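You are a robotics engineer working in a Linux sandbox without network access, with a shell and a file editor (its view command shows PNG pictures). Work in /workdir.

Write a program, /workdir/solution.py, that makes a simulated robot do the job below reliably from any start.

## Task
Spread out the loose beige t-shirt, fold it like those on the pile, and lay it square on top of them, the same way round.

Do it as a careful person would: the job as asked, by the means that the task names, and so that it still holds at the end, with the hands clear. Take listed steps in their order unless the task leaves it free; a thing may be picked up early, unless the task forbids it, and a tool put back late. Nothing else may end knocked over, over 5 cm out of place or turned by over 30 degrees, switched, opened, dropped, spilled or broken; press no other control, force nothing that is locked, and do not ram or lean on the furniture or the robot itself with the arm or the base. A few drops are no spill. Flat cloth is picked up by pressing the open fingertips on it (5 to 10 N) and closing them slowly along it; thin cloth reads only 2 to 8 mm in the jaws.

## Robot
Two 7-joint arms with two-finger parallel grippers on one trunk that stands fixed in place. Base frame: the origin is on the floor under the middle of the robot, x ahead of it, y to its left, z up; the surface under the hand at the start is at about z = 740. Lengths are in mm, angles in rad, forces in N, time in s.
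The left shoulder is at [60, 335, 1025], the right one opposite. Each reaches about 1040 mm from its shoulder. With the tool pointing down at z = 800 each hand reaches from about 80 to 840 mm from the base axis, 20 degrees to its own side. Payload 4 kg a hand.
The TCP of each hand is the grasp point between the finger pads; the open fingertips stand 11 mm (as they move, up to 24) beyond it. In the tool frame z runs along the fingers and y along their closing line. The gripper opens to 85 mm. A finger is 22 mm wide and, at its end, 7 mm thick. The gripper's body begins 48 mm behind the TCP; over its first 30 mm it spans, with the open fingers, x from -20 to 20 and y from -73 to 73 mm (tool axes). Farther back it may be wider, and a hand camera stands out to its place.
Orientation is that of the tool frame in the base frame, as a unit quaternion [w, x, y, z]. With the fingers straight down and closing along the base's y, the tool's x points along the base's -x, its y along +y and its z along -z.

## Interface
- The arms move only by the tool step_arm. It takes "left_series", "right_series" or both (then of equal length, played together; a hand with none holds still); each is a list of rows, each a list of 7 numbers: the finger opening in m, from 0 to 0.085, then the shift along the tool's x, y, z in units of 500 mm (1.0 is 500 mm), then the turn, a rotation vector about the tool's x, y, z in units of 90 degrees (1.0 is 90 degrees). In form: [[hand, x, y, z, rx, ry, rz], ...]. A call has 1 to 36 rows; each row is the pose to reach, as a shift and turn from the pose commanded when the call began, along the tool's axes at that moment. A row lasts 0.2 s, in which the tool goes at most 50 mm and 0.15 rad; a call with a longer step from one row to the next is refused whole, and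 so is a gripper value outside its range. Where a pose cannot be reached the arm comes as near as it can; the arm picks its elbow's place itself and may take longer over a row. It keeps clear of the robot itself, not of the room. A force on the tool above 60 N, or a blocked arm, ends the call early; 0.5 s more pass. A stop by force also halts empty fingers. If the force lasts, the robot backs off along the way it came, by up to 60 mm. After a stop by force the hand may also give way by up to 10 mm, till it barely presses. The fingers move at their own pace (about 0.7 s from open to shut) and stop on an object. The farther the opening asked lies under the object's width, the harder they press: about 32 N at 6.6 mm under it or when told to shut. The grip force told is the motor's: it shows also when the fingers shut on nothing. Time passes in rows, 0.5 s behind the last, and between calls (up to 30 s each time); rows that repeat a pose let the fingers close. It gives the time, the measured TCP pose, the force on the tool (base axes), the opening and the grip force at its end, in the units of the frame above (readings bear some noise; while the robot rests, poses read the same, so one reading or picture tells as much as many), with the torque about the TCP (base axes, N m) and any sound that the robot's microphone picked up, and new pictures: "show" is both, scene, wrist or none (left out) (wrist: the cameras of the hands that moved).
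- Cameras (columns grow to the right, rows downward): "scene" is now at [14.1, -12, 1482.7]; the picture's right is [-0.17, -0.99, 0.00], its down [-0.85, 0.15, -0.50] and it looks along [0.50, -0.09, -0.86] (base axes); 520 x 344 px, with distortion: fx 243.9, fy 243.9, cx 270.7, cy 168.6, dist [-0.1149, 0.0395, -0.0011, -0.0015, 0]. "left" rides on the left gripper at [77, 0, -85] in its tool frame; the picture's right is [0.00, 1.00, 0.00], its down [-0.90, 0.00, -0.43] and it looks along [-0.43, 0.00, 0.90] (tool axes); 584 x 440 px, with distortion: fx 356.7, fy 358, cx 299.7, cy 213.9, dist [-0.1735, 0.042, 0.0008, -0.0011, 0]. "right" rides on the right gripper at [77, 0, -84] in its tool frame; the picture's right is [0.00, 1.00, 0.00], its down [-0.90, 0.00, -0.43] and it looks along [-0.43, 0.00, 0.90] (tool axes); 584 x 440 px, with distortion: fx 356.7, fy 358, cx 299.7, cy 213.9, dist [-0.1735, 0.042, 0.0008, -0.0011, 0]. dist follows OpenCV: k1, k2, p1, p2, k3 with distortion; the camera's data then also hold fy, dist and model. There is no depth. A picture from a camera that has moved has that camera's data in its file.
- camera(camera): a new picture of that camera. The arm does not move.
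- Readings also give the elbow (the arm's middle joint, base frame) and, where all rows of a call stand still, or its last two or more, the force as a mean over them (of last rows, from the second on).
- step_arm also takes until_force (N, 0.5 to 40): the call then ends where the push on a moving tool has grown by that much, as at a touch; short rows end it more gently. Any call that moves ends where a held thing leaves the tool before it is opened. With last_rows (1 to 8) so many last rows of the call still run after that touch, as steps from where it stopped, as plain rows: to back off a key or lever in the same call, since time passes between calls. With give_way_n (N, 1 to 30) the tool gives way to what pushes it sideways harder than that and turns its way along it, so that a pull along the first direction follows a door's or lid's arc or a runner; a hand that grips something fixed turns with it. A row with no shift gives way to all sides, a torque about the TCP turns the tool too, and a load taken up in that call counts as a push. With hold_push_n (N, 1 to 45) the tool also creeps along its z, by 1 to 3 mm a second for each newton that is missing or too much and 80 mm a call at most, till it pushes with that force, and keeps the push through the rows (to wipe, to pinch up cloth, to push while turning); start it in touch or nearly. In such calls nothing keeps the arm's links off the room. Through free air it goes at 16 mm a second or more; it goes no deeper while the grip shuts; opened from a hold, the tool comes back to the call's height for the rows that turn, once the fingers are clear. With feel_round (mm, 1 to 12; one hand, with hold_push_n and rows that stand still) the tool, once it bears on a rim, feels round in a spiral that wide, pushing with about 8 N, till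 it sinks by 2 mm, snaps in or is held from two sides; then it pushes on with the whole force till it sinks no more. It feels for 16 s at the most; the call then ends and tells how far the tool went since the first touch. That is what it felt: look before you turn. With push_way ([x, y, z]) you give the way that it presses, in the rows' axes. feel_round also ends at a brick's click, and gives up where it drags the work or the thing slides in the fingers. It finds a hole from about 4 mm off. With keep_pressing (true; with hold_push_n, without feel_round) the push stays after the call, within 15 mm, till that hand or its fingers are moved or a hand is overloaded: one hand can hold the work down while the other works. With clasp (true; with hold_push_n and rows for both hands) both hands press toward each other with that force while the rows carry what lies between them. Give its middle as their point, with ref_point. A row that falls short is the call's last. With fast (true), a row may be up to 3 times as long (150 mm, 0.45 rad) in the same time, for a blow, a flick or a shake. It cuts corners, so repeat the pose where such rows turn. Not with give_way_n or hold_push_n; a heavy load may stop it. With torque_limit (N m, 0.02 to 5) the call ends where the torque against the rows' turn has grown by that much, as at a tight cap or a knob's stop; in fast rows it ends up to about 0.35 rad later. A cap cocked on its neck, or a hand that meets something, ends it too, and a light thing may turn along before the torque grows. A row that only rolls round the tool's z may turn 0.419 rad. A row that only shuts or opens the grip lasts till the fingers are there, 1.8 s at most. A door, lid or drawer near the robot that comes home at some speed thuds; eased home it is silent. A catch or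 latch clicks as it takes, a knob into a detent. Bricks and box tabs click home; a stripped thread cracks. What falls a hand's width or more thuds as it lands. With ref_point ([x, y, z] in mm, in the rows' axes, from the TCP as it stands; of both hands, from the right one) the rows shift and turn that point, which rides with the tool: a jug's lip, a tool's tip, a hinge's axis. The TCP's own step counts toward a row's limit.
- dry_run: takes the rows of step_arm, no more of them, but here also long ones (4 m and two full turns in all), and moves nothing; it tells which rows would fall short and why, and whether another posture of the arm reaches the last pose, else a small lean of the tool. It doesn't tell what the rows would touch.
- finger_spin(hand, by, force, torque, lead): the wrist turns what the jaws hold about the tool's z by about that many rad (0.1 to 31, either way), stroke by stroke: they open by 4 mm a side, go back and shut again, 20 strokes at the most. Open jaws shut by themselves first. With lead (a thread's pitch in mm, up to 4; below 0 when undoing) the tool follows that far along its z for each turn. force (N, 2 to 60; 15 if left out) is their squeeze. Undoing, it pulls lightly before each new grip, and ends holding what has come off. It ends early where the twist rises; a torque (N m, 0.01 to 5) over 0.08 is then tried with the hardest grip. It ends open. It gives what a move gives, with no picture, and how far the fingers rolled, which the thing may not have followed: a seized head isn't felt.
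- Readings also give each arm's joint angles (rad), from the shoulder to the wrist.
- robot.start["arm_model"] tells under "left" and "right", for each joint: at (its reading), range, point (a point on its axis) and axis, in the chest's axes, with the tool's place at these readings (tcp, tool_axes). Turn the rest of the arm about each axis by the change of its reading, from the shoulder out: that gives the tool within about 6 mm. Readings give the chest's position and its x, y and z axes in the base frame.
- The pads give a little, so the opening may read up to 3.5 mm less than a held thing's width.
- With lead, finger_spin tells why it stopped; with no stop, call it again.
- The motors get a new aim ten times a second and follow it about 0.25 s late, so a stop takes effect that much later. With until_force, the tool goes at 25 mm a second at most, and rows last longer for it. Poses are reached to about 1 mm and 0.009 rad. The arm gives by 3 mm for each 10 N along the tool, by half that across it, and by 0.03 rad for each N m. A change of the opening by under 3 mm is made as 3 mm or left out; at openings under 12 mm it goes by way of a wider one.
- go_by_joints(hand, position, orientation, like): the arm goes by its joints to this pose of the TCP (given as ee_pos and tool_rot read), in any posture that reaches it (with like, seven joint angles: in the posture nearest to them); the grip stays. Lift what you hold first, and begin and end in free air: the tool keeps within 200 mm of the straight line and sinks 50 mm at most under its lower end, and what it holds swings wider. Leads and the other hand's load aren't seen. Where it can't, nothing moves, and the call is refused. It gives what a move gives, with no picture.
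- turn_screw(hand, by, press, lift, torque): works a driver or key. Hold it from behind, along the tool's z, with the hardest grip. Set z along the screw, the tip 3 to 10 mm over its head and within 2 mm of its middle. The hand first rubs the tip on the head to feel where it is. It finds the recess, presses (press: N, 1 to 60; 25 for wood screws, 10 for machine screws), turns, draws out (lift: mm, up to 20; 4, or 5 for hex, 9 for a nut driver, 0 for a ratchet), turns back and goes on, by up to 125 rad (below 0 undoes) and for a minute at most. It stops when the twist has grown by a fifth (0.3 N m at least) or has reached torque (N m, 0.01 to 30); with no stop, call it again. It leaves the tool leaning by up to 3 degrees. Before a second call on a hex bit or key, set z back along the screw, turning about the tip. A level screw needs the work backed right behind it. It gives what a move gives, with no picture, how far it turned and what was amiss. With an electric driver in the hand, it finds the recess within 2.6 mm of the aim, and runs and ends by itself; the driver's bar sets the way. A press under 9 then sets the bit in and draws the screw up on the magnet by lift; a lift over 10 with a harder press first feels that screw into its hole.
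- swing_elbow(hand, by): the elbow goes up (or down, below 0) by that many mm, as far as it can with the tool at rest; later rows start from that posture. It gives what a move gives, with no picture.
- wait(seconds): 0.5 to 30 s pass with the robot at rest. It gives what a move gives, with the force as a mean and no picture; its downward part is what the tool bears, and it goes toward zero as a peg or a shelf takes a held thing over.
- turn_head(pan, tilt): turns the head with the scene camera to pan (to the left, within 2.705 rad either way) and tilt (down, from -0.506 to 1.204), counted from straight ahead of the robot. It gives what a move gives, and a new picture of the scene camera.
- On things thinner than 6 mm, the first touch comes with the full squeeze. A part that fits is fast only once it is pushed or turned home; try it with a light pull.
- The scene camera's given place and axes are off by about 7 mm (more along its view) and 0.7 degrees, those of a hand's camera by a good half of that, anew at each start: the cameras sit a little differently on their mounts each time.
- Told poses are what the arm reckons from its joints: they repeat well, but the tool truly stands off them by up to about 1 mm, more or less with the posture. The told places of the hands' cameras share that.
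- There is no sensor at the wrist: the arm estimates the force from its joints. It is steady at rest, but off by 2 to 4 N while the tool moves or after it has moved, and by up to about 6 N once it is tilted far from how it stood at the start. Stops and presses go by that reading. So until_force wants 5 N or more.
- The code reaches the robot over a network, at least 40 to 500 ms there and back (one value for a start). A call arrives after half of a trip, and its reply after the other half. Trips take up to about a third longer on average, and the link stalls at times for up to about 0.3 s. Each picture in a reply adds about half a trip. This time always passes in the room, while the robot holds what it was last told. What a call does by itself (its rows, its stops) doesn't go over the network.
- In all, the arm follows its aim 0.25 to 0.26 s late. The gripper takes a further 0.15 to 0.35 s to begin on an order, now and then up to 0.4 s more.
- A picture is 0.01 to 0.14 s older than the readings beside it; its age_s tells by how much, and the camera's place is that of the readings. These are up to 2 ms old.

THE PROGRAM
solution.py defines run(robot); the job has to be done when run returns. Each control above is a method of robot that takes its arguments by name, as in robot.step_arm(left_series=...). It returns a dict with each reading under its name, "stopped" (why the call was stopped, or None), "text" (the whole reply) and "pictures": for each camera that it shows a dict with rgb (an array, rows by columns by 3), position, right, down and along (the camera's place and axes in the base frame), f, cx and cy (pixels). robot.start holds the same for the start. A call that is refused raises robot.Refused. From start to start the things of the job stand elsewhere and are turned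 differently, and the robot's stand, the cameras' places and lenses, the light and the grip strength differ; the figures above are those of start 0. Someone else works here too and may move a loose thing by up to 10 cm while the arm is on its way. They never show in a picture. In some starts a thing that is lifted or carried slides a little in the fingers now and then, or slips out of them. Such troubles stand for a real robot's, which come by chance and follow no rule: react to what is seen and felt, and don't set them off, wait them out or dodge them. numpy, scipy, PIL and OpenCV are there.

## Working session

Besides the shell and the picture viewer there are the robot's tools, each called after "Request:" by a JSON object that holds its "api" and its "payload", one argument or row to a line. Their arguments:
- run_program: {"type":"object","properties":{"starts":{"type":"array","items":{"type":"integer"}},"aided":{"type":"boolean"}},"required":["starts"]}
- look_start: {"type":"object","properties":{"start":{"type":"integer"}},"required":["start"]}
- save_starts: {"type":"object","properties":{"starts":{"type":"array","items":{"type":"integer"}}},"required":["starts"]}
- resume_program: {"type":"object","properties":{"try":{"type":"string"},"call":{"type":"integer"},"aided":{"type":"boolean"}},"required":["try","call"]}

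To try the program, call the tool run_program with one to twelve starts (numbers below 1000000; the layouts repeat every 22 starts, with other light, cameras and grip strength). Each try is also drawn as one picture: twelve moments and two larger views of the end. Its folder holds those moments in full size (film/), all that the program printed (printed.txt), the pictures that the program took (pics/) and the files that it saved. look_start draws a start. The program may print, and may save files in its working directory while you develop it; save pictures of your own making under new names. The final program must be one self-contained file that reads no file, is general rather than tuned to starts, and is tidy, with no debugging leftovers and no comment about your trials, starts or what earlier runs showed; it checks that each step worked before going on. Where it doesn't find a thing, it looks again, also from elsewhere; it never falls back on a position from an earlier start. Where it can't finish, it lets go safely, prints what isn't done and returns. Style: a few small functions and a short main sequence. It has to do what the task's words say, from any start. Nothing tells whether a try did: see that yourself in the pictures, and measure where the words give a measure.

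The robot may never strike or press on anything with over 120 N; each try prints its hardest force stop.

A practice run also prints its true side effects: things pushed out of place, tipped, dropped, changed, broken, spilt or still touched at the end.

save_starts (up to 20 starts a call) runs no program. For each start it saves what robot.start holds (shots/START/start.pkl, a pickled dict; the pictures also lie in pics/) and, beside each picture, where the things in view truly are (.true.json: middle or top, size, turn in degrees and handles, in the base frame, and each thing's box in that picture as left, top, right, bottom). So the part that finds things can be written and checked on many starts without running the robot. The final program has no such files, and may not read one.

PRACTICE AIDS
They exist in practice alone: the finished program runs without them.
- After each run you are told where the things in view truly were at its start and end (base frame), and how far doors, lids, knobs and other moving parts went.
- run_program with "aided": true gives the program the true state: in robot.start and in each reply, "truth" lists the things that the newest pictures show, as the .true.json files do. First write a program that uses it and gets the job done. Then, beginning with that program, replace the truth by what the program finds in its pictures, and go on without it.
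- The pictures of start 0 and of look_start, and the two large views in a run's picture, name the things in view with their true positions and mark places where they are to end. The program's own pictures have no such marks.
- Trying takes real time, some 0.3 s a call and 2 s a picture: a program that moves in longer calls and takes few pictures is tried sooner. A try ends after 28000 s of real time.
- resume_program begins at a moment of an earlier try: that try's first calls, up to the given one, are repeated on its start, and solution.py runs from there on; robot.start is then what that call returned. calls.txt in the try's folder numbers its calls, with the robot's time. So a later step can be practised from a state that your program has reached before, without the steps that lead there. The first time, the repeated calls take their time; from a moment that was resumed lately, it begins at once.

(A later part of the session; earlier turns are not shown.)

```bash
cd /workdir; cp final_051.py solution.py; cat runs/052*/log.txt | sort | sed 's/pile //; s/shirt //; s/hang //; s/, /,/g; s/-0\.0/0/g' | cut -c1-330
```

```text
A 0 0 (419,-444) [399,57] -8 281 | ok [1,2] dt 5.9 [-0.9 -0.6 -0.3 2.2 -0.9 1.5 1.0] [1.3 -0.3 0 2.1 0.7 0.9 -1.6] | ok [1,3] dt 11.7 [1.1 0.7 -0.4 1.4 1.2 0.8 -2.0] [1.3 -1.6 0.8 1.9 1.0 1.6 -0.1]
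A 0 1 (419,-544) [439,-44] 5 262 | ok [1,1] dt 6.3 [0.7 -0.3 -0.2 2.1 0.3 0.6 -1.1] [-2.4 0.5 -2.8 2.2 -0.1 0.7 0] | ok [2,1] dt 7.0 [1.2 1.0 -0.6 0.9 1.2 1.0 -1.8] [-2.0 1.3 -1.7 1.6 0.6 1.3 0.6]
A 0 2 (419,-544) [434,-99] 7 244 | ok [1,1] dt 5.4 [2.9 0.5 2.3 2.1 -0.4 0.6 -0.4] [-1.3 -0.5 -0.4 2.2 -1.0 1.5 1.3] | FAIL a hand fell short of its goal [308,290] dt 3.8 [2.5 0.6 1.6 1.8 -0.3 0.7 -0.8] [-1.4 -0.1 -0.1 2.0 -0.7 1.6 1.6] at [[283.0,-161.0,1109.0],[298.0,-423.0,1109.0]] ["left hand out of reach,approached as far a
A 0 3 (469,-494) [479,-33] 7 262 | ok [0,1] dt 6.0 [0.9 -0.3 0 2.1 0.4 0.6 -1.1] [-1.1 -0.5 -0.7 2.1 -1.1 1.3 1.0] | ok [2,2] dt 6.8 [1.2 0.8 -0.3 1.1 1.0 0.8 -1.8] [-1.2 0.5 -0.1 1.7 -0.8 1.2 1.7]
A 0 4 (419,-444) [412,4] -8 266 | ok [1,3] dt 5.5 [-0.8 -0.6 -0.4 2.2 -1.0 1.3 0.9] [-0.3 -0.7 -0.5 2.2 -0.7 0.9 0.1] | ok [1,2] dt 11.1 [1.2 0.7 -0.3 1.4 1.2 0.7 -2.0] [1.0 -0.8 1.8 2.0 0.0 0.9 1.0]
A 0 5 (419,-394) [425,106] -2 278 | ok [2,2] dt 5.1 [-1.1 -0.5 -0.3 2.2 -0.9 1.5 1.1] [1.4 -0.2 0.2 2.0 0.7 0.8 -1.4] | ok [2,2] dt 11.2 [0.9 0.7 -0.6 1.6 1.4 0.8 -2.1] [1.4 -1.7 0.7 2.1 1.1 1.6 -0.4]
A 0 6 (469,-594) [477,-90] 4 257 | ok [1,2] dt 4.9 [1.5 -0.2 0.4 2.1 0.7 0.7 -1.4] [-1.2 -0.5 -0.5 2.2 -1.0 1.4 1.1] | ok [3,2] dt 7.0 [1.4 1.1 0.2 0.6 0.4 0.9 -1.4] [-1.3 0.7 -0.1 1.4 -0.7 1.4 1.6]
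A 0 7 (469,-494) [446,16] 1 254 | ok [1,3] dt 5.4 [-2.4 0.5 -3.0 2.2 0 0.6 -0.4] [-2.3 0.4 -2.9 2.2 0.1 0.6 -0.6] | ok [2,3] dt 7.3 [-1.7 -0.9 -2.7 1.1 0.2 0.5 -1.3] [-1.9 1.4 -1.8 1.7 0.8 1.2 0.3]
A 0 8 (419,-494) [438,35] -3 263 | ok [2,1] dt 4.8 [-0.9 -0.6 -0.4 2.2 -1.0 1.3 0.9] [-0.3 -0.5 -0.6 2.1 -0.7 0.8 0.0] | ok [2,1] dt 11.6 [1.2 0.8 -0.4 1.2 1.2 0.8 -1.9] [1.1 -0.9 1.9 1.8 0.1 1.0 1.0]
A 0 9 (419,-494) [407,4] -3 257 | ok [1,1] dt 6.2 [-2.4 0.5 -3.0 2.2 0 0.6 -0.4] [-0.3 -0.7 -0.5 2.2 -0.8 0.9 0.2] | ok [2,2] dt 10.3 [1.0 1.0 -1.0 1.2 1.6 1.1 -2.0] [1.1 -0.8 1.9 1.8 0 1.0 1.1]
A 1 0 (419,-494) [441,-36] 9 254 | ok [2,2] dt 7.7 [1.0 -0.3 -0.1 2.1 0.6 0.7 -1.5] [-2.3 0.5 -2.6 2.2 -0.2 0.7 0.1] | ok [3,2] dt 6.4 [1.2 0.8 -0.3 1.2 1.1 0.8 -1.9] [-2.0 1.2 -1.6 1.8 0.5 1.1 0.6]
A 1 1 (419,-544) [412,-25] -2 262 | ok [0,1] dt 5.7 [-0.6 -0.7 -0.5 2.2 -0.9 1.1 0.5] [-2.4 0.6 -3.0 2.2 0.1 0.7 -0.6] | ok [3,1] dt 10.6 [1.3 0.9 -0.1 0.9 0.8 0.8 -1.7] [-1.9 1.5 -2.0 1.6 0.9 1.5 0.4]
A 1 2 (419,-444) [430,49] -3 271 | ok [2,1] dt 4.6 [-1.0 -0.6 -0.4 2.2 -1.0 1.4 1.0] [0.2 -0.4 -0.5 2.1 -0.1 0.6 -0.6] | ok [2,2] dt 11.3 [1.1 0.7 -0.5 1.4 1.3 0.8 -2.0] [1.1 -1.2 1.4 2.0 0.6 1.1 0.4]
A 1 3 (419,-444) [406,42] -7 257 | ok [1,1] dt 6.9 [-1.0 -0.6 -0.3 2.2 -1.0 1.4 1.1] [1.1 -0.4 -0.1 2.2 0.6 0.8 -1.6] | ok [1,2] dt 10.4 [1.0 0.8 -0.6 1.4 1.3 0.9 -2.1] [1.3 -1.7 0.8 2.0 1.1 1.6 -0.1]
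A 1 4 (469,-494) [453,19] -4 260 | ok [1,1] dt 5.4 [-0.9 -0.6 -0.5 2.2 -1.0 1.3 0.9] [-0.5 -0.6 -0.6 2.2 -0.8 0.9 0.3] | ok [2,2] dt 11.0 [1.2 0.8 -0.3 1.1 1.0 0.7 -1.8] [-0.7 0.6 0.7 1.8 -1.0 1.5 2.0]
A 1 5 (419,-394) [443,138] 4 262 | ok [3,1] dt 4.1 [-1.2 -0.6 -0.3 2.2 -0.9 1.5 1.1] [0.8 -0.2 -0.2 2.0 0.3 0.5 -0.9] | ok [2,1] dt 11.0 [0.8 0.8 -0.9 1.6 1.6 1.0 -2.2] [1.1 -1.4 1.1 2.1 0.9 1.2 0]
A 1 6 (469,-494) [448,38] 0 247 | ok [1,1] dt 5.5 [-2.4 0.5 -2.9 2.3 0 0.6 -0.3] [-0.3 -0.5 -0.6 2.2 -0.8 0.7 0.3] | ok [2,3] dt 6.5 [-1.7 -0.9 -2.7 1.2 0.2 0.5 -1.3] [-0.7 0.6 0.8 1.8 -1.1 1.6 2.0]
A 1 7 (419,-394) [423,121] 2 275 | ok [2,3] dt 4.4 [-1.0 -0.6 -0.2 2.2 -0.9 1.5 1.0] [0.8 -0.2 -0.2 2.0 0.3 0.6 -1.0] | ok [3,2] dt 11.3 [0.9 0.7 -0.6 1.6 1.4 0.8 -2.1] [1.2 -1.5 1.0 2.1 0.9 1.3 -0.1]
A 1 8 (419,-494) [418,-8] -9 265 | ok [1,1] dt 5.1 [-0.8 -0.6 -0.5 2.2 -1.0 1.3 0.8] [-0.2 -0.7 -0.5 2.2 -0.6 0.9 0] | ok [1,1] dt 11.0 [1.3 0.8 -0.2 1.2 1.0 0.8 -1.8] [1.1 -1.0 1.7 1.8 0.2 1.0 0.9]
A 1 9 (419,-444) [436,54] -5 272 | ok [3,1] dt 5.3 [-1.0 -0.6 -0.4 2.2 -1.0 1.4 1.0] [0.6 -0.3 -0.3 2.1 0.2 0.7 -1.0] | ok [4,2] dt 11.3 [1.1 0.7 -0.4 1.4 1.2 0.8 -2.0] [1.2 -1.5 1.1 2.0 0.9 1.3 0.1]
A 2 0 (469,-494) [455,24] -8 264 | ok [1,2] dt 5.5 [-1.0 -0.5 -0.6 2.1 -1.0 1.3 1.0] [0.7 -0.3 -0.2 2.1 0.4 0.7 -1.2] | ok [3,3] dt 11.3 [1.2 0.8 -0.2 1.1 0.9 0.7 -1.7] [1.3 -1.5 1.1 1.8 1.0 1.4 0.1]
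A 2 1 (419,-394) [429,68] -9 253 | ok [2,1] dt 5.5 [-1.2 -0.5 -0.4 2.2 -1.0 1.5 1.2] [3.0 0.6 2.4 2.1 -0.5 0.7 -0.4] | FAIL a hand fell short of its goal [356,365] dt 7.0 [0.6 -0.4 -0.2 2.2 0.0 0.5 -0.6] [2.5 0.8 3.1 2.3 -0.8 1.3 0.7] at [[308.0,46.0,1119.0],[285.0,-192.0,1118.0]] ["right hand out of reach,approached as far as t
A 2 2 (419,-394) [420,65] -1 266 | ok [2,2] dt 5.1 [-0.9 -0.6 -0.3 2.2 -0.9 1.4 0.9] [0.3 -0.4 -0.4 2.1 -0.1 0.6 -0.6] | ok [2,2] dt 10.6 [1.0 0.6 -0.5 1.6 1.4 0.8 -2.1] [1.1 -1.2 1.3 2.1 0.7 1.0 0.2]
A 2 3 (419,-544) [412,-42] 9 267 | ok [1,2] dt 8.3 [1.1 -0.3 -0.2 2.1 0.6 0.8 -1.6] [-2.4 0.5 -2.7 2.2 -0.2 0.8 0.1] | ok [2,3] dt 6.6 [1.2 0.9 -0.3 0.9 1.0 0.9 -1.7] [-2.0 1.2 -1.6 1.6 0.5 1.2 0.6]
A 2 4 (419,-494) [399,-18] 0 274 | ok [1,1] dt 5.0 [-0.5 -0.7 -0.5 2.2 -0.9 1.1 0.4] [-2.4 0.6 -3.0 2.2 0.1 0.7 -0.6] | ok [3,2] dt 10.7 [1.3 0.8 -0.1 1.2 0.9 0.7 -1.7] [-1.9 1.5 -2.0 1.7 0.9 1.4 0.2]
A 2 5 (419,-494) [432,-20] 8 259 | ok [1,2] dt 6.4 [0.5 -0.4 -0.4 2.2 0.2 0.7 -1.0] [-2.3 0.5 -2.7 2.2 -0.1 0.7 0] | ok [2,2] dt 6.5 [1.0 1.0 -0.9 1.2 1.5 1.1 -2.0] [-2.0 1.3 -1.7 1.8 0.6 1.2 0.5]
A 2 6 (419,-544) [395,-90] -6 274 | ok [0,1] dt 4.8 [0.0 -0.4 -0.5 2.1 -0.5 0.7 -0.1] [-0.7 -0.8 -0.2 2.2 -0.8 1.4 0.7] | FAIL a hand fell short of its goal [201,199] dt 6.3 [1.5 0.8 -0.3 0.7 0.9 1.3 -1.6] [-1.1 0.4 0.7 1.4 -0.8 2.0 1.9] at [[242.0,-411.0,1140.0],[245.0,-666.0,1138.0]] ['left hand out of reach,approached as far 
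A 2 7 (469,-594) [476,-73] 3 257 | ok [0,0] dt 5.3 [1.1 -0.2 0.1 2.1 0.5 0.6 -1.2] [-1.2 -0.5 -0.5 2.2 -1.0 1.4 1.1] | ok [2,2] dt 6.0 [1.3 1.1 -0.1 0.6 0.7 0.9 -1.5] [-1.3 0.7 0 1.4 -0.7 1.4 1.7]
A 2 8 (419,-544) [422,-21] -1 274 | ok [2,1] dt 5.2 [-0.5 -0.6 -0.5 2.1 -0.9 1.1 0.5] [-2.4 0.5 -3.0 2.2 0.1 0.7 -0.5] | ok [1,2] dt 10.9 [1.4 0.9 0 0.9 0.7 0.8 -1.6] [-1.9 1.4 -1.9 1.6 0.8 1.4 0.4]
A 2 9 (419,-544) [423,-24] -0 267 | ok [1,3] dt 5.5 [-0.5 -0.6 -0.5 2.2 -0.9 1.0 0.4] [-2.4 0.5 -2.9 2.2 0.0 0.7 -0.4] | ok [1,2] dt 10.6 [1.4 0.9 0 0.9 0.8 0.8 -1.6] [-1.9 1.4 -1.9 1.6 0.8 1.4 0.4]
B 0 0 (419,-444) [399,57] -8 281 | ok [2,2] dt 5.5 [-1.0 -0.3 -0.8 2.0 -0.9 1.1 0.9] [1.3 -0.2 0.4 2.0 0.5 0.7 -1.1] | ok [1,1] dt 10.4 [1.1 0.7 -0.4 1.4 1.2 0.8 -2.0] [1.3 -1.7 0.8 1.9 1.0 1.6 -0.2]
B 0 1 (419,-544) [439,-44] 5 262 | ok [1,1] dt 6.0 [0.7 -0.1 0.1 2.0 0.1 0.5 -0.6] [-1.3 -0.3 -1.0 2.0 -1.1 1.1 0.9] | ok [2,1] dt 6.5 [1.3 0.9 -0.3 0.9 1.0 0.9 -1.7] [-1.4 0.6 -0.2 1.6 -0.7 1.3 1.7]
B 0 2 (419,-544) [434,-99] 7 244 | ok [1,1] dt 5.8 [2.7 0.3 2.1 2.0 -0.3 0.5 -0.4] [-1.4 -0.3 -1.0 2.0 -1.0 1.2 1.1] | FAIL a hand fell short of its goal [223,215] dt 5.8 [2.0 0.5 1.0 1.4 0.0 0.8 -1.2] [-1.7 0.1 -0.4 1.8 -0.7 1.6 1.6] at [[305.0,-266.0,1111.0],[312.0,-516.0,1109.0]] ["left hand out of reach,approached as far as 
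B 0 3 (469,-494) [479,-33] 7 262 | ok [1,1] dt 5.4 [0.8 -0.1 0.3 2.0 0.1 0.5 -0.6] [-1.2 0.0 -1.3 1.9 -0.6 0.7 0.6] | ok [3,4] dt 7.0 [1.3 0.8 0 1.2 0.8 0.7 -1.6] [-1.4 0.6 -0.4 1.7 -0.6 1.1 1.6]
B 0 4 (419,-444) [412,4] -8 266 | ok [3,1] dt 5.8 [-1.1 -0.3 -0.9 2.0 -1.0 1.0 0.8] [-0.3 -0.3 -0.6 2.1 -0.6 0.6 0.0] | ok [2,3] dt 11.0 [1.3 0.7 -0.1 1.4 1.0 0.6 -1.9] [1.1 -0.7 2.0 2.0 -0.2 0.9 1.3]
B 0 5 (419,-394) [425,106] -2 278 | ok [2,1] dt 5.7 [-1.1 -0.2 -0.7 2.0 -1.0 1.1 0.9] [1.2 -0.1 0.5 1.9 0.3 0.6 -0.8] | ok [2,1] dt 11.7 [1.0 0.6 -0.4 1.6 1.3 0.7 -2.1] [1.2 -1.5 1.0 2.1 0.9 1.3 -0.2]
B 0 6 (469,-594) [477,-90] 4 257 | ok [2,2] dt 5.4 [1.4 0 0.7 1.9 0.1 0.5 -0.7] [-1.4 -0.1 -1.2 2.0 -1.0 1.0 0.9] | ok [2,2] dt 6.7 [1.4 1.1 0.4 0.6 0.2 0.8 -1.3] [-1.5 0.8 -0.5 1.4 -0.5 1.3 1.5]
B 0 7 (469,-494) [446,16] 1 254 | ok [1,1] dt 5.8 [-2.1 0.2 -2.4 2.0 -0.2 0.5 0.0] [-1.8 0.2 -2.3 2.0 -0.1 0.5 -0.2] | ok [1,2] dt 7.2 [-1.7 -0.9 -2.7 1.2 0.2 0.5 -1.3] [-1.9 1.3 -1.7 1.7 0.7 1.1 0.4]
B 0 8 (419,-494) [438,35] -3 263 | ok [1,2] dt 5.7 [-1.1 -0.3 -0.9 2.0 -1.0 1.0 0.8] [-0.6 -0.2 -0.8 2.0 -0.6 0.6 0.2] | ok [1,3] dt 10.7 [1.3 0.8 -0.2 1.2 1.0 0.8 -1.8] [-0.8 0.6 0.7 1.8 -1.0 1.6 2.0]
B 0 9 (419,-494) [407,4] -3 257 | ok [1,1] dt 5.3 [-2.1 0.3 -2.5 2.1 -0.2 0.5 0] [-0.5 -0.4 -0.6 2.1 -0.8 0.7 0.3] | ok [2,1] dt 7.0 [-1.6 -0.8 -2.7 1.2 0.3 0.6 -1.4] [-0.8 0.6 0.8 1.8 -1.0 1.6 2.1]
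B 1 0 (419,-494) [441,-36] 9 254 | ok [2,2] dt 8.2 [1.0 -0.2 0.2 2.1 0.4 0.5 -1.0] [-1.8 0.2 -2.0 2.0 -0.5 0.7 0.5] | ok [2,2] dt 7.0 [1.3 0.8 -0.1 1.2 0.9 0.7 -1.8] [-2.0 1.1 -1.5 1.8 0.4 1.1 0.7]
B 1 1 (419,-544) [412,-25] -2 262 | ok [1,2] dt 6.0 [-0.8 -0.4 -0.9 2.0 -0.9 0.8 0.6] [-2.2 0.3 -2.6 2.1 0 0.6 -0.3] | ok [2,2] dt 10.8 [1.3 0.9 -0.1 1.0 0.9 0.8 -1.7] [-2.0 1.3 -1.8 1.6 0.7 1.3 0.5]
B 1 2 (419,-444) [430,49] -3 271 | ok [2,1] dt 4.6 [-1.0 -0.3 -0.9 2.0 -0.9 1.0 0.8] [0.2 -0.1 -0.3 2.0 -0.2 0.5 -0.3] | ok [1,2] dt 10.4 [1.2 0.7 -0.3 1.4 1.2 0.7 -2.0] [1.0 -0.9 1.7 2.0 0.2 0.9 0.8]
B 1 3 (419,-444) [406,42] -7 257 | ok [1,2] dt 7.3 [-1.1 -0.3 -0.8 2.1 -1.0 1.1 0.9] [1.1 -0.2 0.3 2.1 0.5 0.6 -1.1] | ok [1,1] dt 10.2 [1.0 0.8 -0.6 1.4 1.3 0.9 -2.1] [1.3 -1.7 0.9 2.0 1.0 1.5 -0.1]
B 1 4 (469,-494) [453,19] -4 260 | ok [2,1] dt 4.8 [-1.2 -0.2 -1.1 2.0 -0.9 0.9 0.7] [-0.7 -0.2 -0.9 2.0 -0.7 0.6 0.3] | ok [3,2] dt 10.5 [1.3 0.8 0 1.2 0.8 0.7 -1.7] [-0.9 0.5 0.4 1.8 -0.9 1.4 1.9]
B 1 5 (419,-394) [443,138] 4 262 | ok [2,1] dt 4.4 [-1.2 -0.3 -0.7 2.0 -1.0 1.1 0.9] [0.5 0.0 -0.2 1.8 0 0.5 -0.4] | ok [1,3] dt 11.2 [1.0 0.7 -0.6 1.6 1.4 0.8 -2.1] [1.0 -0.9 1.6 2.1 0.2 0.8 0.7]
B 1 6 (469,-494) [448,38] 0 247 | ok [1,1] dt 6.0 [-2.2 0.2 -2.4 2.1 -0.3 0.5 0.1] [-1.7 0.2 -2.2 2.0 0.0 0.4 -0.3] | ok [1,2] dt 7.2 [-1.7 -0.9 -2.7 1.2 0.2 0.5 -1.3] [-1.9 1.4 -1.8 1.7 0.8 1.2 0.3]
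B 1 7 (419,-394) [423,121] 2 275 | ok [1,1] dt 4.8 [-1.2 -0.3 -0.7 2.0 -1.0 1.2 0.9] [0.9 0 0.2 1.9 0.0 0.5 -0.6] | ok [2,2] dt 11.2 [1.0 0.6 -0.5 1.6 1.3 0.8 -2.1] [1.1 -1.3 1.2 2.1 0.7 1.0 0.1]
B 1 8 (419,-494) [418,-8] -9 265 | ok [1,0] dt 5.5 [-1.1 -0.3 -1.0 2.0 -1.0 0.9 0.8] [-0.3 -0.3 -0.5 2.1 -0.6 0.6 0.0] | ok [1,0] dt 11.9 [1.4 0.8 0.1 1.2 0.7 0.7 -1.7] [1.2 -0.7 2.1 1.8 -0.2 1.0 1.3]
B 1 9 (419,-444) [436,54] -5 272 | ok [1,0] dt 5.1 [-1.0 -0.2 -0.9 1.9 -0.9 1.0 0.8] [0.7 -0.1 0.1 2.0 0.1 0.5 -0.6] | ok [4,2] dt 11.0 [1.2 0.7 -0.3 1.4 1.2 0.7 -2.0] [1.1 -1.3 1.3 2.0 0.7 1.1 0.3]
B 2 0 (469,-494) [455,24] -8 264 | ok [3,1] dt 5.8 [-1.2 -0.1 -1.2 1.9 -0.9 0.9 0.8] [0.5 -0.1 0 2.0 0.0 0.5 -0.6] | ok [2,1] dt 10.1 [1.3 0.8 0.0 1.2 0.7 0.6 -1.6] [1.2 -1.2 1.5 1.8 0.5 1.1 0.6]
B 2 1 (419,-394) [429,68] -9 253 | ok [1,3] dt 6.6 [-1.3 -0.2 -1.0 2.0 -1.0 1.1 1.1] [2.8 0.3 2.3 2.0 -0.4 0.6 -0.2] | ok [3,2] dt 9.9 [0.9 0.7 -0.8 1.6 1.5 0.9 -2.2] [1.4 -0.4 2.5 2.1 -0.6 1.0 1.7]
B 2 2 (419,-394) [420,65] -1 266 | ok [1,1] dt 4.6 [-1.1 -0.3 -0.7 2.0 -1.0 1.1 0.9] [0.4 -0.1 -0.2 2.0 -0.1 0.5 -0.4] | ok [1,2] dt 10.2 [1.1 0.6 -0.4 1.6 1.3 0.7 -2.1] [1.0 -1.0 1.5 2.1 0.4 0.8 0.5]
B 2 3 (419,-544) [412,-42] 9 267 | ok [1,1] dt 7.7 [0.9 -0.2 0.2 2.0 0.4 0.6 -1.0] [-2.0 0.2 -2.2 2.0 -0.4 0.7 0.4] | ok [1,4] dt 7.0 [1.3 0.9 -0.2 0.9 0.9 0.9 -1.7] [-2.0 1.1 -1.5 1.6 0.4 1.2 0.8]
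B 2 4 (419,-494) [399,-18] 0 274 | ok [2,1] dt 5.4 [-0.8 -0.4 -0.8 2.0 -0.9 0.9 0.5] [-2.1 0.3 -2.6 2.0 -0.1 0.6 -0.2] | ok [2,2] dt 10.0 [1.3 0.8 -0.2 1.2 1.0 0.8 -1.8] [-2.0 1.3 -1.8 1.7 0.7 1.2 0.4]
B 2 5 (419,-494) [432,-20] 8 259 | ok [1,0] dt 7.4 [0.5 -0.2 -0.1 2.1 0.1 0.5 -0.6] [-1.8 0.2 -2.1 2.0 -0.4 0.6 0.3] | ok [2,3] dt 6.2 [1.1 0.9 -0.6 1.2 1.3 0.9 -2.0] [-2.0 1.2 -1.6 1.8 0.5 1.1 0.6]
B 2 6 (419,-544) [395,-90] -6 274 | ok [3,1] dt 4.2 [-0.1 -0.1 -0.6 1.9 -0.4 0.6 0] [-0.8 -0.4 -0.5 2.1 -0.9 1.1 0.7] | ok [2,1] dt 7.2 [1.1 1.0 -0.6 0.9 1.3 1.0 -1.8] [-1.1 0.6 0.4 1.6 -0.9 1.5 1.9]
B 2 7 (469,-594) [476,-73] 3 257 | ok [2,1] dt 5.2 [0.8 0 0.2 1.9 0 0.5 -0.4] [-1.4 -0.2 -1.2 1.9 -0.9 0.9 0.8] | ok [3,2] dt 7.0 [1.4 1.1 0.1 0.6 0.5 0.9 -1.4] [-1.5 0.7 -0.4 1.4 -0.5 1.3 1.5]
B 2 7 (469,-594) [476,-73] 3 257 | ok [2,1] dt 5.2 [0.8 0 0.2 1.9 0 0.5 -0.4] [-1.4 -0.2 -1.2 1.9 -0.9 0.9 0.8] | ok [3,2] dt 7.0 [1.4 1.1 0.1 0.6 0.5 0.9 -1.4] [-1.5 0.7 -0.4 1.4 -0.5 1.3 1.5] OUTER it found no way there; nothing moved
C 0 0 (419,-444) [399,57] -8 281 | ok [1,2] dt 6.7 [-1.0 -0.3 -0.8 2.0 -1.0 1.1 0.9] [1.3 -0.2 0.4 2.0 0.6 0.7 -1.2] | ok [2,2] dt 11.1 [1.3 0.7 -0.1 1.4 1.0 0.7 -1.9] [1.2 -1.6 1.0 2.0 0.9 1.4 -0.1]
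C 0 1 (419,-544) [439,-44] 5 262 | ok [2,1] dt 5.4 [0.7 -0.1 0.1 2.0 0.0 0.5 -0.5] [-2.0 0.2 -2.2 2.0 -0.4 0.6 0.3] | ok [2,3] dt 7.5 [1.4 0.9 -0.1 0.9 0.8 0.8 -1.6] [-2.0 1.0 -1.4 1.6 0.3 1.1 0.9]
C 0 1 (419,-544) [439,-44] 5 262 | ok [2,1] dt 5.4 [0.7 -0.1 0.1 2.0 0.0 0.5 -0.5] [-2.0 0.2 -2.2 2.0 -0.4 0.6 0.3] | ok [2,3] dt 7.5 [1.4 0.9 -0.1 0.9 0.8 0.8 -1.6] [-2.0 1.0 -1.4 1.6 0.3 1.1 0.9] OUTER it found no way there; nothing moved
C 1 0 (419,-494) [441,-36] 9 254 | ok [1,2] dt 7.9 [1.1 -0.2 0.3 2.1 0.5 0.5 -1.0] [-1.8 0.2 -2.0 2.0 -0.5 0.7 0.4] | ok [1,4] dt 7.0 [1.5 0.8 0.2 1.2 0.7 0.6 -1.7] [-2.0 1.0 -1.4 1.8 0.3 1.0 0.8]
C 1 1 (419,-544) [412,-25] -2 262 | ok [1,1] dt 5.9 [-0.9 -0.4 -0.9 2.0 -1.0 0.9 0.6] [-2.1 0.3 -2.6 2.1 0.0 0.6 -0.3] | ok [1,2] dt 10.5 [1.4 0.9 0 1.0 0.8 0.8 -1.6] [-2.0 1.3 -1.7 1.6 0.6 1.2 0.6]
C 1 2 (419,-444) [430,49] -3 271 | ok [2,0] dt 4.4 [-1.1 -0.3 -0.9 2.0 -1.0 1.0 0.8] [0.3 -0.1 -0.3 2.0 -0.2 0.5 -0.3] | ok [2,2] dt 10.7 [1.3 0.7 -0.1 1.4 1.0 0.6 -1.9] [1.1 -0.7 1.9 2.0 -0.1 0.9 1.2]
C 1 3 (419,-444) [406,42] -7 257 | ok [1,2] dt 6.8 [-1.1 -0.3 -0.8 2.1 -1.0 1.1 1.0] [1.0 -0.2 0.2 2.1 0.4 0.6 -1.0] | ok [2,2] dt 11.1 [1.4 0.7 0.0 1.4 0.9 0.6 -1.9] [1.1 -1.5 1.2 2.0 0.8 1.3 0.1]
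C 1 4 (469,-494) [453,19] -4 260 | ok [3,1] dt 4.7 [-1.1 -0.2 -1.0 2.0 -1.0 0.9 0.8] [-0.7 -0.2 -0.9 2.0 -0.7 0.6 0.2] | ok [2,1] dt 9.5 [1.3 0.8 0 1.2 0.8 0.6 -1.6] [-1.1 0.5 0.1 1.7 -0.8 1.3 1.8]
C 1 5 (419,-394) [443,138] 4 262 | ok [1,1] dt 4.2 [-1.3 -0.3 -0.7 2.1 -1.0 1.1 1.0] [0.6 0.0 -0.1 1.8 -0.1 0.5 -0.4] | ok [1,2] dt 10.4 [1.1 0.6 -0.3 1.6 1.2 0.7 -2.1] [1.0 -0.8 1.7 2.1 0.0 0.8 0.9]
C 1 6 (469,-494) [448,38] 0 247 | ok [3,1] dt 5.0 [-2.1 0.2 -2.4 2.1 -0.3 0.5 0.1] [-1.7 0.1 -2.2 2.0 0.0 0.4 -0.3] | ok [2,2] dt 6.7 [-1.7 -0.9 -2.7 1.2 0.2 0.5 -1.3] [-1.9 1.3 -1.7 1.7 0.6 1.1 0.5]
C 1 7 (419,-394) [423,121] 2 275 | ok [1,1] dt 5.3 [-1.2 -0.3 -0.7 2.0 -1.0 1.2 0.9] [0.8 0 0.0 1.9 0.0 0.5 -0.6] | ok [2,3] dt 10.9 [1.1 0.6 -0.3 1.6 1.2 0.7 -2.0] [1.0 -1.0 1.5 2.1 0.3 0.8 0.6]
C 1 8 (419,-494) [418,-8] -9 265 | ok [1,2] dt 4.6 [-1.0 -0.2 -1.0 2.0 -0.9 0.9 0.7] [-0.4 -0.3 -0.6 2.1 -0.6 0.7 0.1] | ok [2,2] dt 10.7 [1.4 0.8 0.2 1.2 0.7 0.6 -1.7] [-0.8 0.5 0.7 1.8 -1.0 1.5 2.0]
C 1 9 (419,-444) [436,54] -5 272 | ok [1,1] dt 5.5 [-1.0 -0.2 -0.8 1.9 -0.9 1.0 0.8] [0.6 -0.1 0.0 2.0 0.0 0.5 -0.6] | ok [3,2] dt 10.5 [1.3 0.7 0 1.4 0.9 0.6 -1.9] [1.0 -1.0 1.6 2.0 0.3 0.9 0.7]
C 2 0 (469,-494) [455,24] -8 264 | ok [0,3] dt 6.0 [-1.1 -0.1 -1.1 1.9 -0.8 0.8 0.7] [0.8 -0.2 0.2 2.0 0.2 0.5 -0.7] | ok [2,1] dt 9.5 [1.3 0.8 0 1.1 0.8 0.7 -1.6] [1.2 -1.1 1.6 1.8 0.4 1.0 0.6]
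C 2 1 (419,-394) [429,68] -9 253 | ok [1,1] dt 5.7 [-1.3 -0.2 -1.0 2.0 -1.0 1.1 1.0] [2.7 0.3 2.3 2.1 -0.5 0.5 -0.2] | ok [2,2] dt 10.7 [1.1 0.6 -0.4 1.6 1.3 0.7 -2.2] [1.3 -0.4 2.4 2.1 -0.6 1.0 1.7]
C 2 2 (419,-394) [420,65] -1 266 | ok [0,2] dt 4.6 [-1.0 -0.3 -0.7 2.0 -1.0 1.1 0.8] [0.4 -0.1 -0.2 2.0 -0.1 0.5 -0.4] | ok [2,4] dt 10.4 [1.2 0.6 -0.2 1.6 1.2 0.6 -2.1] [1.0 -0.8 1.6 2.1 0.1 0.8 0.8]
C 2 3 (419,-544) [412,-42] 9 267 | ok [0,1] dt 8.7 [1.9 -0.4 0.8 2.1 0.9 0.8 -1.5] [-2.0 0.2 -2.2 2.0 -0.4 0.7 0.4] | ok [3,2] dt 8.2 [1.5 0.9 0.2 1.0 0.5 0.7 -1.5] [-2.0 1.0 -1.4 1.6 0.3 1.1 0.9]
C 2 4 (419,-494) [399,-18] 0 274 | ok [1,1] dt 5.1 [-0.7 -0.3 -0.8 2.0 -0.8 0.8 0.4] [-2.1 0.3 -2.5 2.0 0 0.6 -0.2] | ok [1,3] dt 9.4 [1.3 0.8 0 1.2 0.8 0.7 -1.7] [-2.0 1.2 -1.6 1.8 0.5 1.1 0.6]
C 2 5 (419,-494) [432,-20] 8 259 | ok [1,1] dt 6.5 [0.4 -0.2 -0.1 2.1 0.0 0.5 -0.6] [-1.8 0.2 -2.1 2.0 -0.3 0.6 0.3] | ok [3,3] dt 6.5 [1.2 0.8 -0.3 1.2 1.1 0.8 -1.9] [-2.0 1.1 -1.5 1.8 0.4 1.1 0.7]
C 2 6 (419,-544) [395,-90] -6 274 | ok [1,1] dt 5.1 [0.0 -0.1 -0.5 1.9 -0.3 0.6 -0.1] [-0.8 -0.4 -0.5 2.1 -0.9 1.1 0.7] | ok [1,1] dt 6.6 [1.2 1.0 -0.5 0.9 1.1 1.0 -1.8] [-1.2 0.6 0.2 1.6 -0.8 1.4 1.8]
C 2 7 (469,-594) [476,-73] 3 257 | ok [1,2] dt 4.3 [0.9 0 0.3 1.9 0 0.5 -0.5] [-1.3 -0.2 -1.1 1.9 -0.9 0.9 0.8] | ok [2,2] dt 6.7 [1.4 1.1 0.3 0.6 0.3 0.8 -1.3] [-1.6 0.8 -0.6 1.4 -0.3 1.2 1.4]
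C 2 8 (419,-544) [422,-21] -1 274 | ok [1,2] dt 5.6 [-0.8 -0.3 -0.9 2.0 -0.8 0.8 0.5] [-2.1 0.3 -2.5 2.0 -0.1 0.6 -0.2] | ok [1,2] dt 10.6 [1.4 0.9 0.0 0.9 0.7 0.8 -1.6] [-2.0 1.2 -1.6 1.6 0.5 1.2 0.7]
C 2 9 (419,-544) [423,-24] -0 267 | ok [1,2] dt 5.7 [-0.8 -0.3 -0.9 2.0 -0.8 0.8 0.4] [-2.1 0.3 -2.5 2.0 -0.1 0.6 -0.1] | ok [2,2] dt 9.6 [1.4 0.9 0.0 0.9 0.7 0.8 -1.6] [-2.0 1.2 -1.5 1.6 0.4 1.2 0.7]
D 0 0 (419,-444) [399,57] -8 281 | ok [1,3] dt 6.4 [-1.1 0.0 -1.1 1.8 -0.7 0.8 0.6] [1.9 -0.3 1.1 1.9 0.7 0.7 -1.1] | ok [2,3] dt 10.1 [1.2 0.7 -0.2 1.4 1.0 0.7 -1.9] [1.3 -1.6 0.9 1.9 1.0 1.5 -0.1]
D 0 1 (419,-544) [439,-44] 5 262 | ok [1,1] dt 4.7 [0.3 0 -0.1 1.9 -0.2 0.5 -0.2] [-1.0 0.1 -1.2 1.8 -0.5 0.7 0.4] | ok [3,2] dt 7.4 [1.3 0.9 -0.2 0.9 1.0 0.9 -1.7] [-1.5 0.6 -0.4 1.6 -0.6 1.3 1.6]
D 0 2 (419,-544) [434,-99] 7 244 | ok [0,1] dt 5.2 [2.3 0.1 1.8 2.0 -0.2 0.4 -0.4] [-1.1 0.1 -1.1 1.9 -0.7 0.8 0.8] | FAIL a hand fell short of its goal [248,244] dt 4.5 [2.1 0.6 1.2 1.5 -0.3 0.7 -0.9] [-1.7 0.1 -0.6 1.9 -0.7 1.5 1.5] at [[346.0,-225.0,1109.0],[357.0,-475.0,1109.0]] ["left hand out of reach,approached as far as 
D 0 3 (469,-494) [479,-33] 7 262 | ok [1,0] dt 3.8 [0.4 0.1 0.0 1.8 -0.2 0.5 -0.2] [-0.6 0.2 -0.9 1.7 -0.4 0.7 0.3] | ok [1,1] dt 7.2 [1.2 0.8 -0.1 1.2 0.8 0.7 -1.7] [-1.4 0.6 -0.4 1.7 -0.6 1.1 1.6]
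D 0 4 (419,-444) [412,4] -8 266 | ok [1,1] dt 4.7 [-0.8 0.1 -1.1 1.8 -0.5 0.7 0.4] [-0.8 -0.2 -0.9 2.0 -0.7 0.6 0.2] | ok [2,1] dt 9.8 [1.4 0.7 0.1 1.4 0.8 0.5 -1.8] [-0.9 0.4 0.5 2.0 -0.9 1.4 2.0]
D 0 5 (419,-394) [425,106] -2 278 | ok [0,1] dt 4.3 [-1.1 0.0 -1.0 1.8 -0.7 0.8 0.7] [0.7 0.1 0.1 1.8 -0.1 0.5 -0.4] | ok [2,3] dt 10.8 [1.0 0.6 -0.5 1.6 1.3 0.7 -2.1] [1.0 -0.9 1.5 2.1 0.3 0.8 0.6]
D 0 6 (469,-594) [477,-90] 4 257 | ok [1,1] dt 3.9 [0.7 0.1 0.2 1.8 -0.2 0.5 -0.3] [-0.8 0.2 -0.9 1.8 -0.6 0.7 0.5] | ok [2,2] dt 6.8 [1.4 1.1 0.3 0.6 0.3 0.8 -1.3] [-1.5 0.8 -0.5 1.4 -0.5 1.3 1.5]
D 0 7 (469,-494) [446,16] 1 254 | ok [2,0] dt 4.6 [-0.9 0.0 -1.1 1.9 -0.5 0.6 0.3] [-0.7 0.1 -1.1 1.9 -0.3 0.5 0.1] | ok [2,2] dt 7.9 [1.0 0.9 -0.6 1.2 1.3 0.9 -1.9] [-1.3 0.5 -0.1 1.8 -0.7 1.2 1.7]
D 0 8 (419,-494) [438,35] -3 263 | ok [1,2] dt 4.6 [-0.9 0.0 -1.0 1.9 -0.6 0.7 0.4] [-0.2 0.0 -0.6 1.9 -0.2 0.5 -0.1] | ok [4,2] dt 10.7 [1.3 0.8 -0.1 1.2 0.9 0.7 -1.8] [-0.8 0.6 0.8 1.8 -1.0 1.6 2.1]
D 0 9 (419,-494) [407,4] -3 257 | ok [1,0] dt 4.4 [-1.6 0.1 -1.9 1.9 -0.4 0.6 0.2] [-1.7 0.2 -2.2 2.0 0.0 0.5 -0.3] | ok [1,2] dt 9.6 [1.0 0.9 -0.8 1.2 1.5 1.1 -2.0] [-2.0 1.4 -1.9 1.8 0.8 1.3 0.3]
D 1 0 (419,-494) [441,-36] 9 254 | ok [2,1] dt 6.5 [2.4 0.2 2.1 2.0 -0.6 0.6 0.1] [-0.9 0.2 -1.1 1.8 -0.4 0.6 0.4] | ok [2,3] dt 8.6 [1.8 1.7 2.4 1.2 -1.9 1.5 -0.6] [-1.6 0.6 -0.4 1.8 -0.6 1.2 1.7]
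D 1 1 (419,-544) [412,-25] -2 262 | ok [2,1] dt 4.1 [-0.7 0 -1.0 1.9 -0.5 0.6 0.2] [-1.8 0.2 -2.1 2.0 -0.2 0.5 0] | ok [2,0] dt 9.8 [1.3 0.9 -0.1 0.9 0.8 0.8 -1.7] [-2.0 1.3 -1.7 1.6 0.6 1.3 0.6]
D 1 2 (419,-444) [430,49] -3 271 | ok [2,1] dt 4.1 [-0.9 0.0 -1.0 1.8 -0.6 0.7 0.5] [0.0 0.0 -0.4 1.8 -0.2 0.5 -0.2] | ok [3,2] dt 10.4 [1.2 0.7 -0.2 1.4 1.1 0.7 -1.9] [-0.6 0.5 1.0 2.0 -1.0 1.6 2.1]
D 1 3 (419,-444) [406,42] -7 257 | ok [1,2] dt 7.2 [-1.3 -0.1 -1.3 1.9 -0.8 0.8 0.7] [-0.9 0.5 -2.0 2.0 1.1 0.9 -1.5] | ok [1,1] dt 11.1 [1.2 0.7 -0.3 1.4 1.2 0.7 -2.0] [-1.8 1.7 -2.2 1.9 1.0 1.5 -0.1]
D 1 4 (469,-494) [453,19] -4 260 | ok [1,1] dt 4.5 [-0.6 0.1 -0.9 1.8 -0.5 0.6 0.3] [-0.3 0.0 -0.7 1.9 -0.3 0.5 -0.1] | ok [1,1] dt 6.5 [1.1 0.9 -0.4 1.1 1.1 0.8 -1.8] [-0.9 0.5 0.4 1.7 -0.9 1.4 1.9]
D 1 5 (419,-394) [443,138] 4 262 | ok [1,1] dt 3.9 [-1.4 -0.1 -1.1 1.9 -0.9 0.9 0.8] [0.3 0.2 -0.3 1.7 -0.1 0.5 -0.3] | ok [1,2] dt 10.6 [0.9 0.7 -0.7 1.6 1.5 0.9 -2.2] [1.1 -0.6 2.0 2.1 -0.4 0.9 1.4]
D 1 6 (469,-494) [448,38] 0 247 | ok [1,1] dt 3.9 [-1.2 0 -1.3 1.9 -0.7 0.6 0.5] [-0.4 0.1 -0.8 1.9 -0.3 0.5 0] | ok [2,1] dt 11.6 [1.3 0.8 0.1 1.2 0.7 0.6 -1.6] [-1.1 0.5 0.2 1.8 -0.9 1.3 1.8]
D 1 7 (419,-394) [423,121] 2 275 | ok [1,1] dt 4.8 [-1.4 -0.1 -1.1 1.9 -0.9 0.9 0.8] [0.4 0.1 -0.3 1.7 -0.1 0.5 -0.4] | ok [2,1] dt 11.0 [1.0 0.6 -0.5 1.6 1.3 0.8 -2.1] [1.0 -0.7 1.8 2.1 -0.2 0.8 1.2]
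D 1 8 (419,-494) [418,-8] -9 265 | ok [1,2] dt 5.6 [-0.7 0.1 -1.0 1.8 -0.5 0.6 0.3] [-1.9 0.2 -2.3 2.0 0.1 0.5 -0.4] | ok [2,2] dt 6.4 [1.2 0.8 -0.4 1.2 1.1 0.8 -1.9] [-2.0 1.4 -1.9 1.8 0.8 1.3 0.3]
D 1 9 (419,-444) [436,54] -5 272 | ok [1,2] dt 4.2 [-0.9 0.1 -1.0 1.8 -0.6 0.7 0.5] [0.3 0.0 -0.1 1.8 -0.2 0.5 -0.3] | ok [2,2] dt 10.3 [1.3 0.7 -0.2 1.4 1.0 0.7 -1.9] [1.0 -0.8 1.8 2.0 -0.1 0.9 1.1]
D 2 0 (469,-494) [455,24] -8 264 | ok [1,2] dt 4.5 [-0.6 0.2 -0.8 1.7 -0.5 0.7 0.4] [0.4 0 0 1.9 -0.1 0.5 -0.3] | ok [3,3] dt 7.3 [1.1 0.8 -0.3 1.1 1.0 0.8 -1.8] [1.2 -0.8 2.0 1.8 -0.1 1.0 1.1]
D 2 1 (419,-394) [429,68] -9 253 | ok [1,2] dt 4.7 [-1.0 0.1 -1.1 1.9 -0.7 0.7 0.7] [2.5 0.2 2.1 2.0 -0.4 0.5 -0.2] | ok [2,2] dt 9.7 [1.0 0.7 -0.5 1.6 1.4 0.8 -2.2] [1.3 -0.4 2.4 2.1 -0.6 1.0 1.7]
D 2 2 (419,-394) [420,65] -1 266 | ok [2,1] dt 4.3 [-1.3 -0.1 -1.2 1.9 -0.8 0.9 0.7] [0.1 0.0 -0.4 1.8 -0.2 0.5 -0.2] | ok [1,1] dt 10.9 [1.2 0.6 -0.3 1.6 1.2 0.7 -2.1] [1.0 -0.6 1.9 2.1 -0.3 0.8 1.3]
D 2 3 (419,-544) [412,-42] 9 267 | ok [1,1] dt 7.3 [2.1 0.5 2.1 2.0 -1.0 0.9 0.4] [-1.1 0.1 -1.3 1.8 -0.5 0.7 0.5] | FAIL a hand fell short of its goal [258,252] dt 5.4 [2.2 0.6 1.3 1.5 -0.3 0.8 -0.9] [-1.6 0.0 -0.4 1.8 -0.7 1.6 1.5] at [[333.0,-220.0,1134.0],[346.0,-469.0,1132.0]] ["left hand out of reach,approached as far as t
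D 2 4 (419,-494) [399,-18] 0 274 | ok [1,1] dt 4.3 [-1.0 -0.1 -1.1 1.9 -0.7 0.7 0.3] [-1.8 0.1 -2.1 1.9 -0.3 0.6 0.1] | ok [2,3] dt 10.6 [1.3 0.8 -0.1 1.2 0.9 0.7 -1.8] [-2.0 1.2 -1.7 1.7 0.6 1.2 0.5]
D 2 5 (419,-494) [432,-20] 8 259 | ok [1,2] dt 4.9 [0.8 -0.1 0.4 2.0 0.0 0.5 -0.5] [-0.9 0.2 -1.2 1.8 -0.4 0.6 0.4] | ok [2,1] dt 7.5 [1.3 0.8 0 1.2 0.9 0.7 -1.8] [-1.5 0.5 -0.3 1.8 -0.6 1.2 1.7]
D 2 6 (419,-544) [395,-90] -6 274 | ok [2,2] dt 5.5 [0.1 0.1 -0.4 1.8 -0.3 0.5 -0.1] [-1.3 -0.3 -0.9 2.0 -1.0 1.1 0.8] | ok [1,2] dt 7.0 [1.3 0.9 -0.3 0.9 1.0 0.9 -1.7] [-1.4 0.6 -0.2 1.6 -0.7 1.3 1.7]
D 2 7 (469,-594) [476,-73] 3 257 | ok [1,1] dt 3.7 [0.5 0.1 0.0 1.8 -0.2 0.5 -0.2] [-0.8 0.2 -0.9 1.8 -0.5 0.7 0.4] | ok [2,1] dt 7.2 [1.4 1.1 0.1 0.6 0.5 0.8 -1.4] [-1.5 0.8 -0.5 1.4 -0.5 1.3 1.5]
D 2 8 (419,-544) [422,-21] -1 274 | ok [2,1] dt 4.2 [-0.5 0.0 -0.8 1.8 -0.4 0.6 0.1] [-1.7 0.1 -1.9 1.9 -0.4 0.6 0.1] | ok [1,2] dt 7.0 [1.2 1.0 -0.5 0.9 1.2 1.0 -1.8] [-2.0 1.3 -1.7 1.6 0.6 1.3 0.6]
D 2 9 (419,-544) [423,-24] -0 267 | ok [3,1] dt 4.1 [-0.6 0 -0.9 1.9 -0.4 0.6 0.1] [-1.6 0.1 -1.8 1.9 -0.4 0.6 0.2] | ok [1,3] dt 7.5 [1.1 1.0 -0.6 0.9 1.3 1.0 -1.8] [-2.0 1.2 -1.6 1.6 0.5 1.2 0.6]
```

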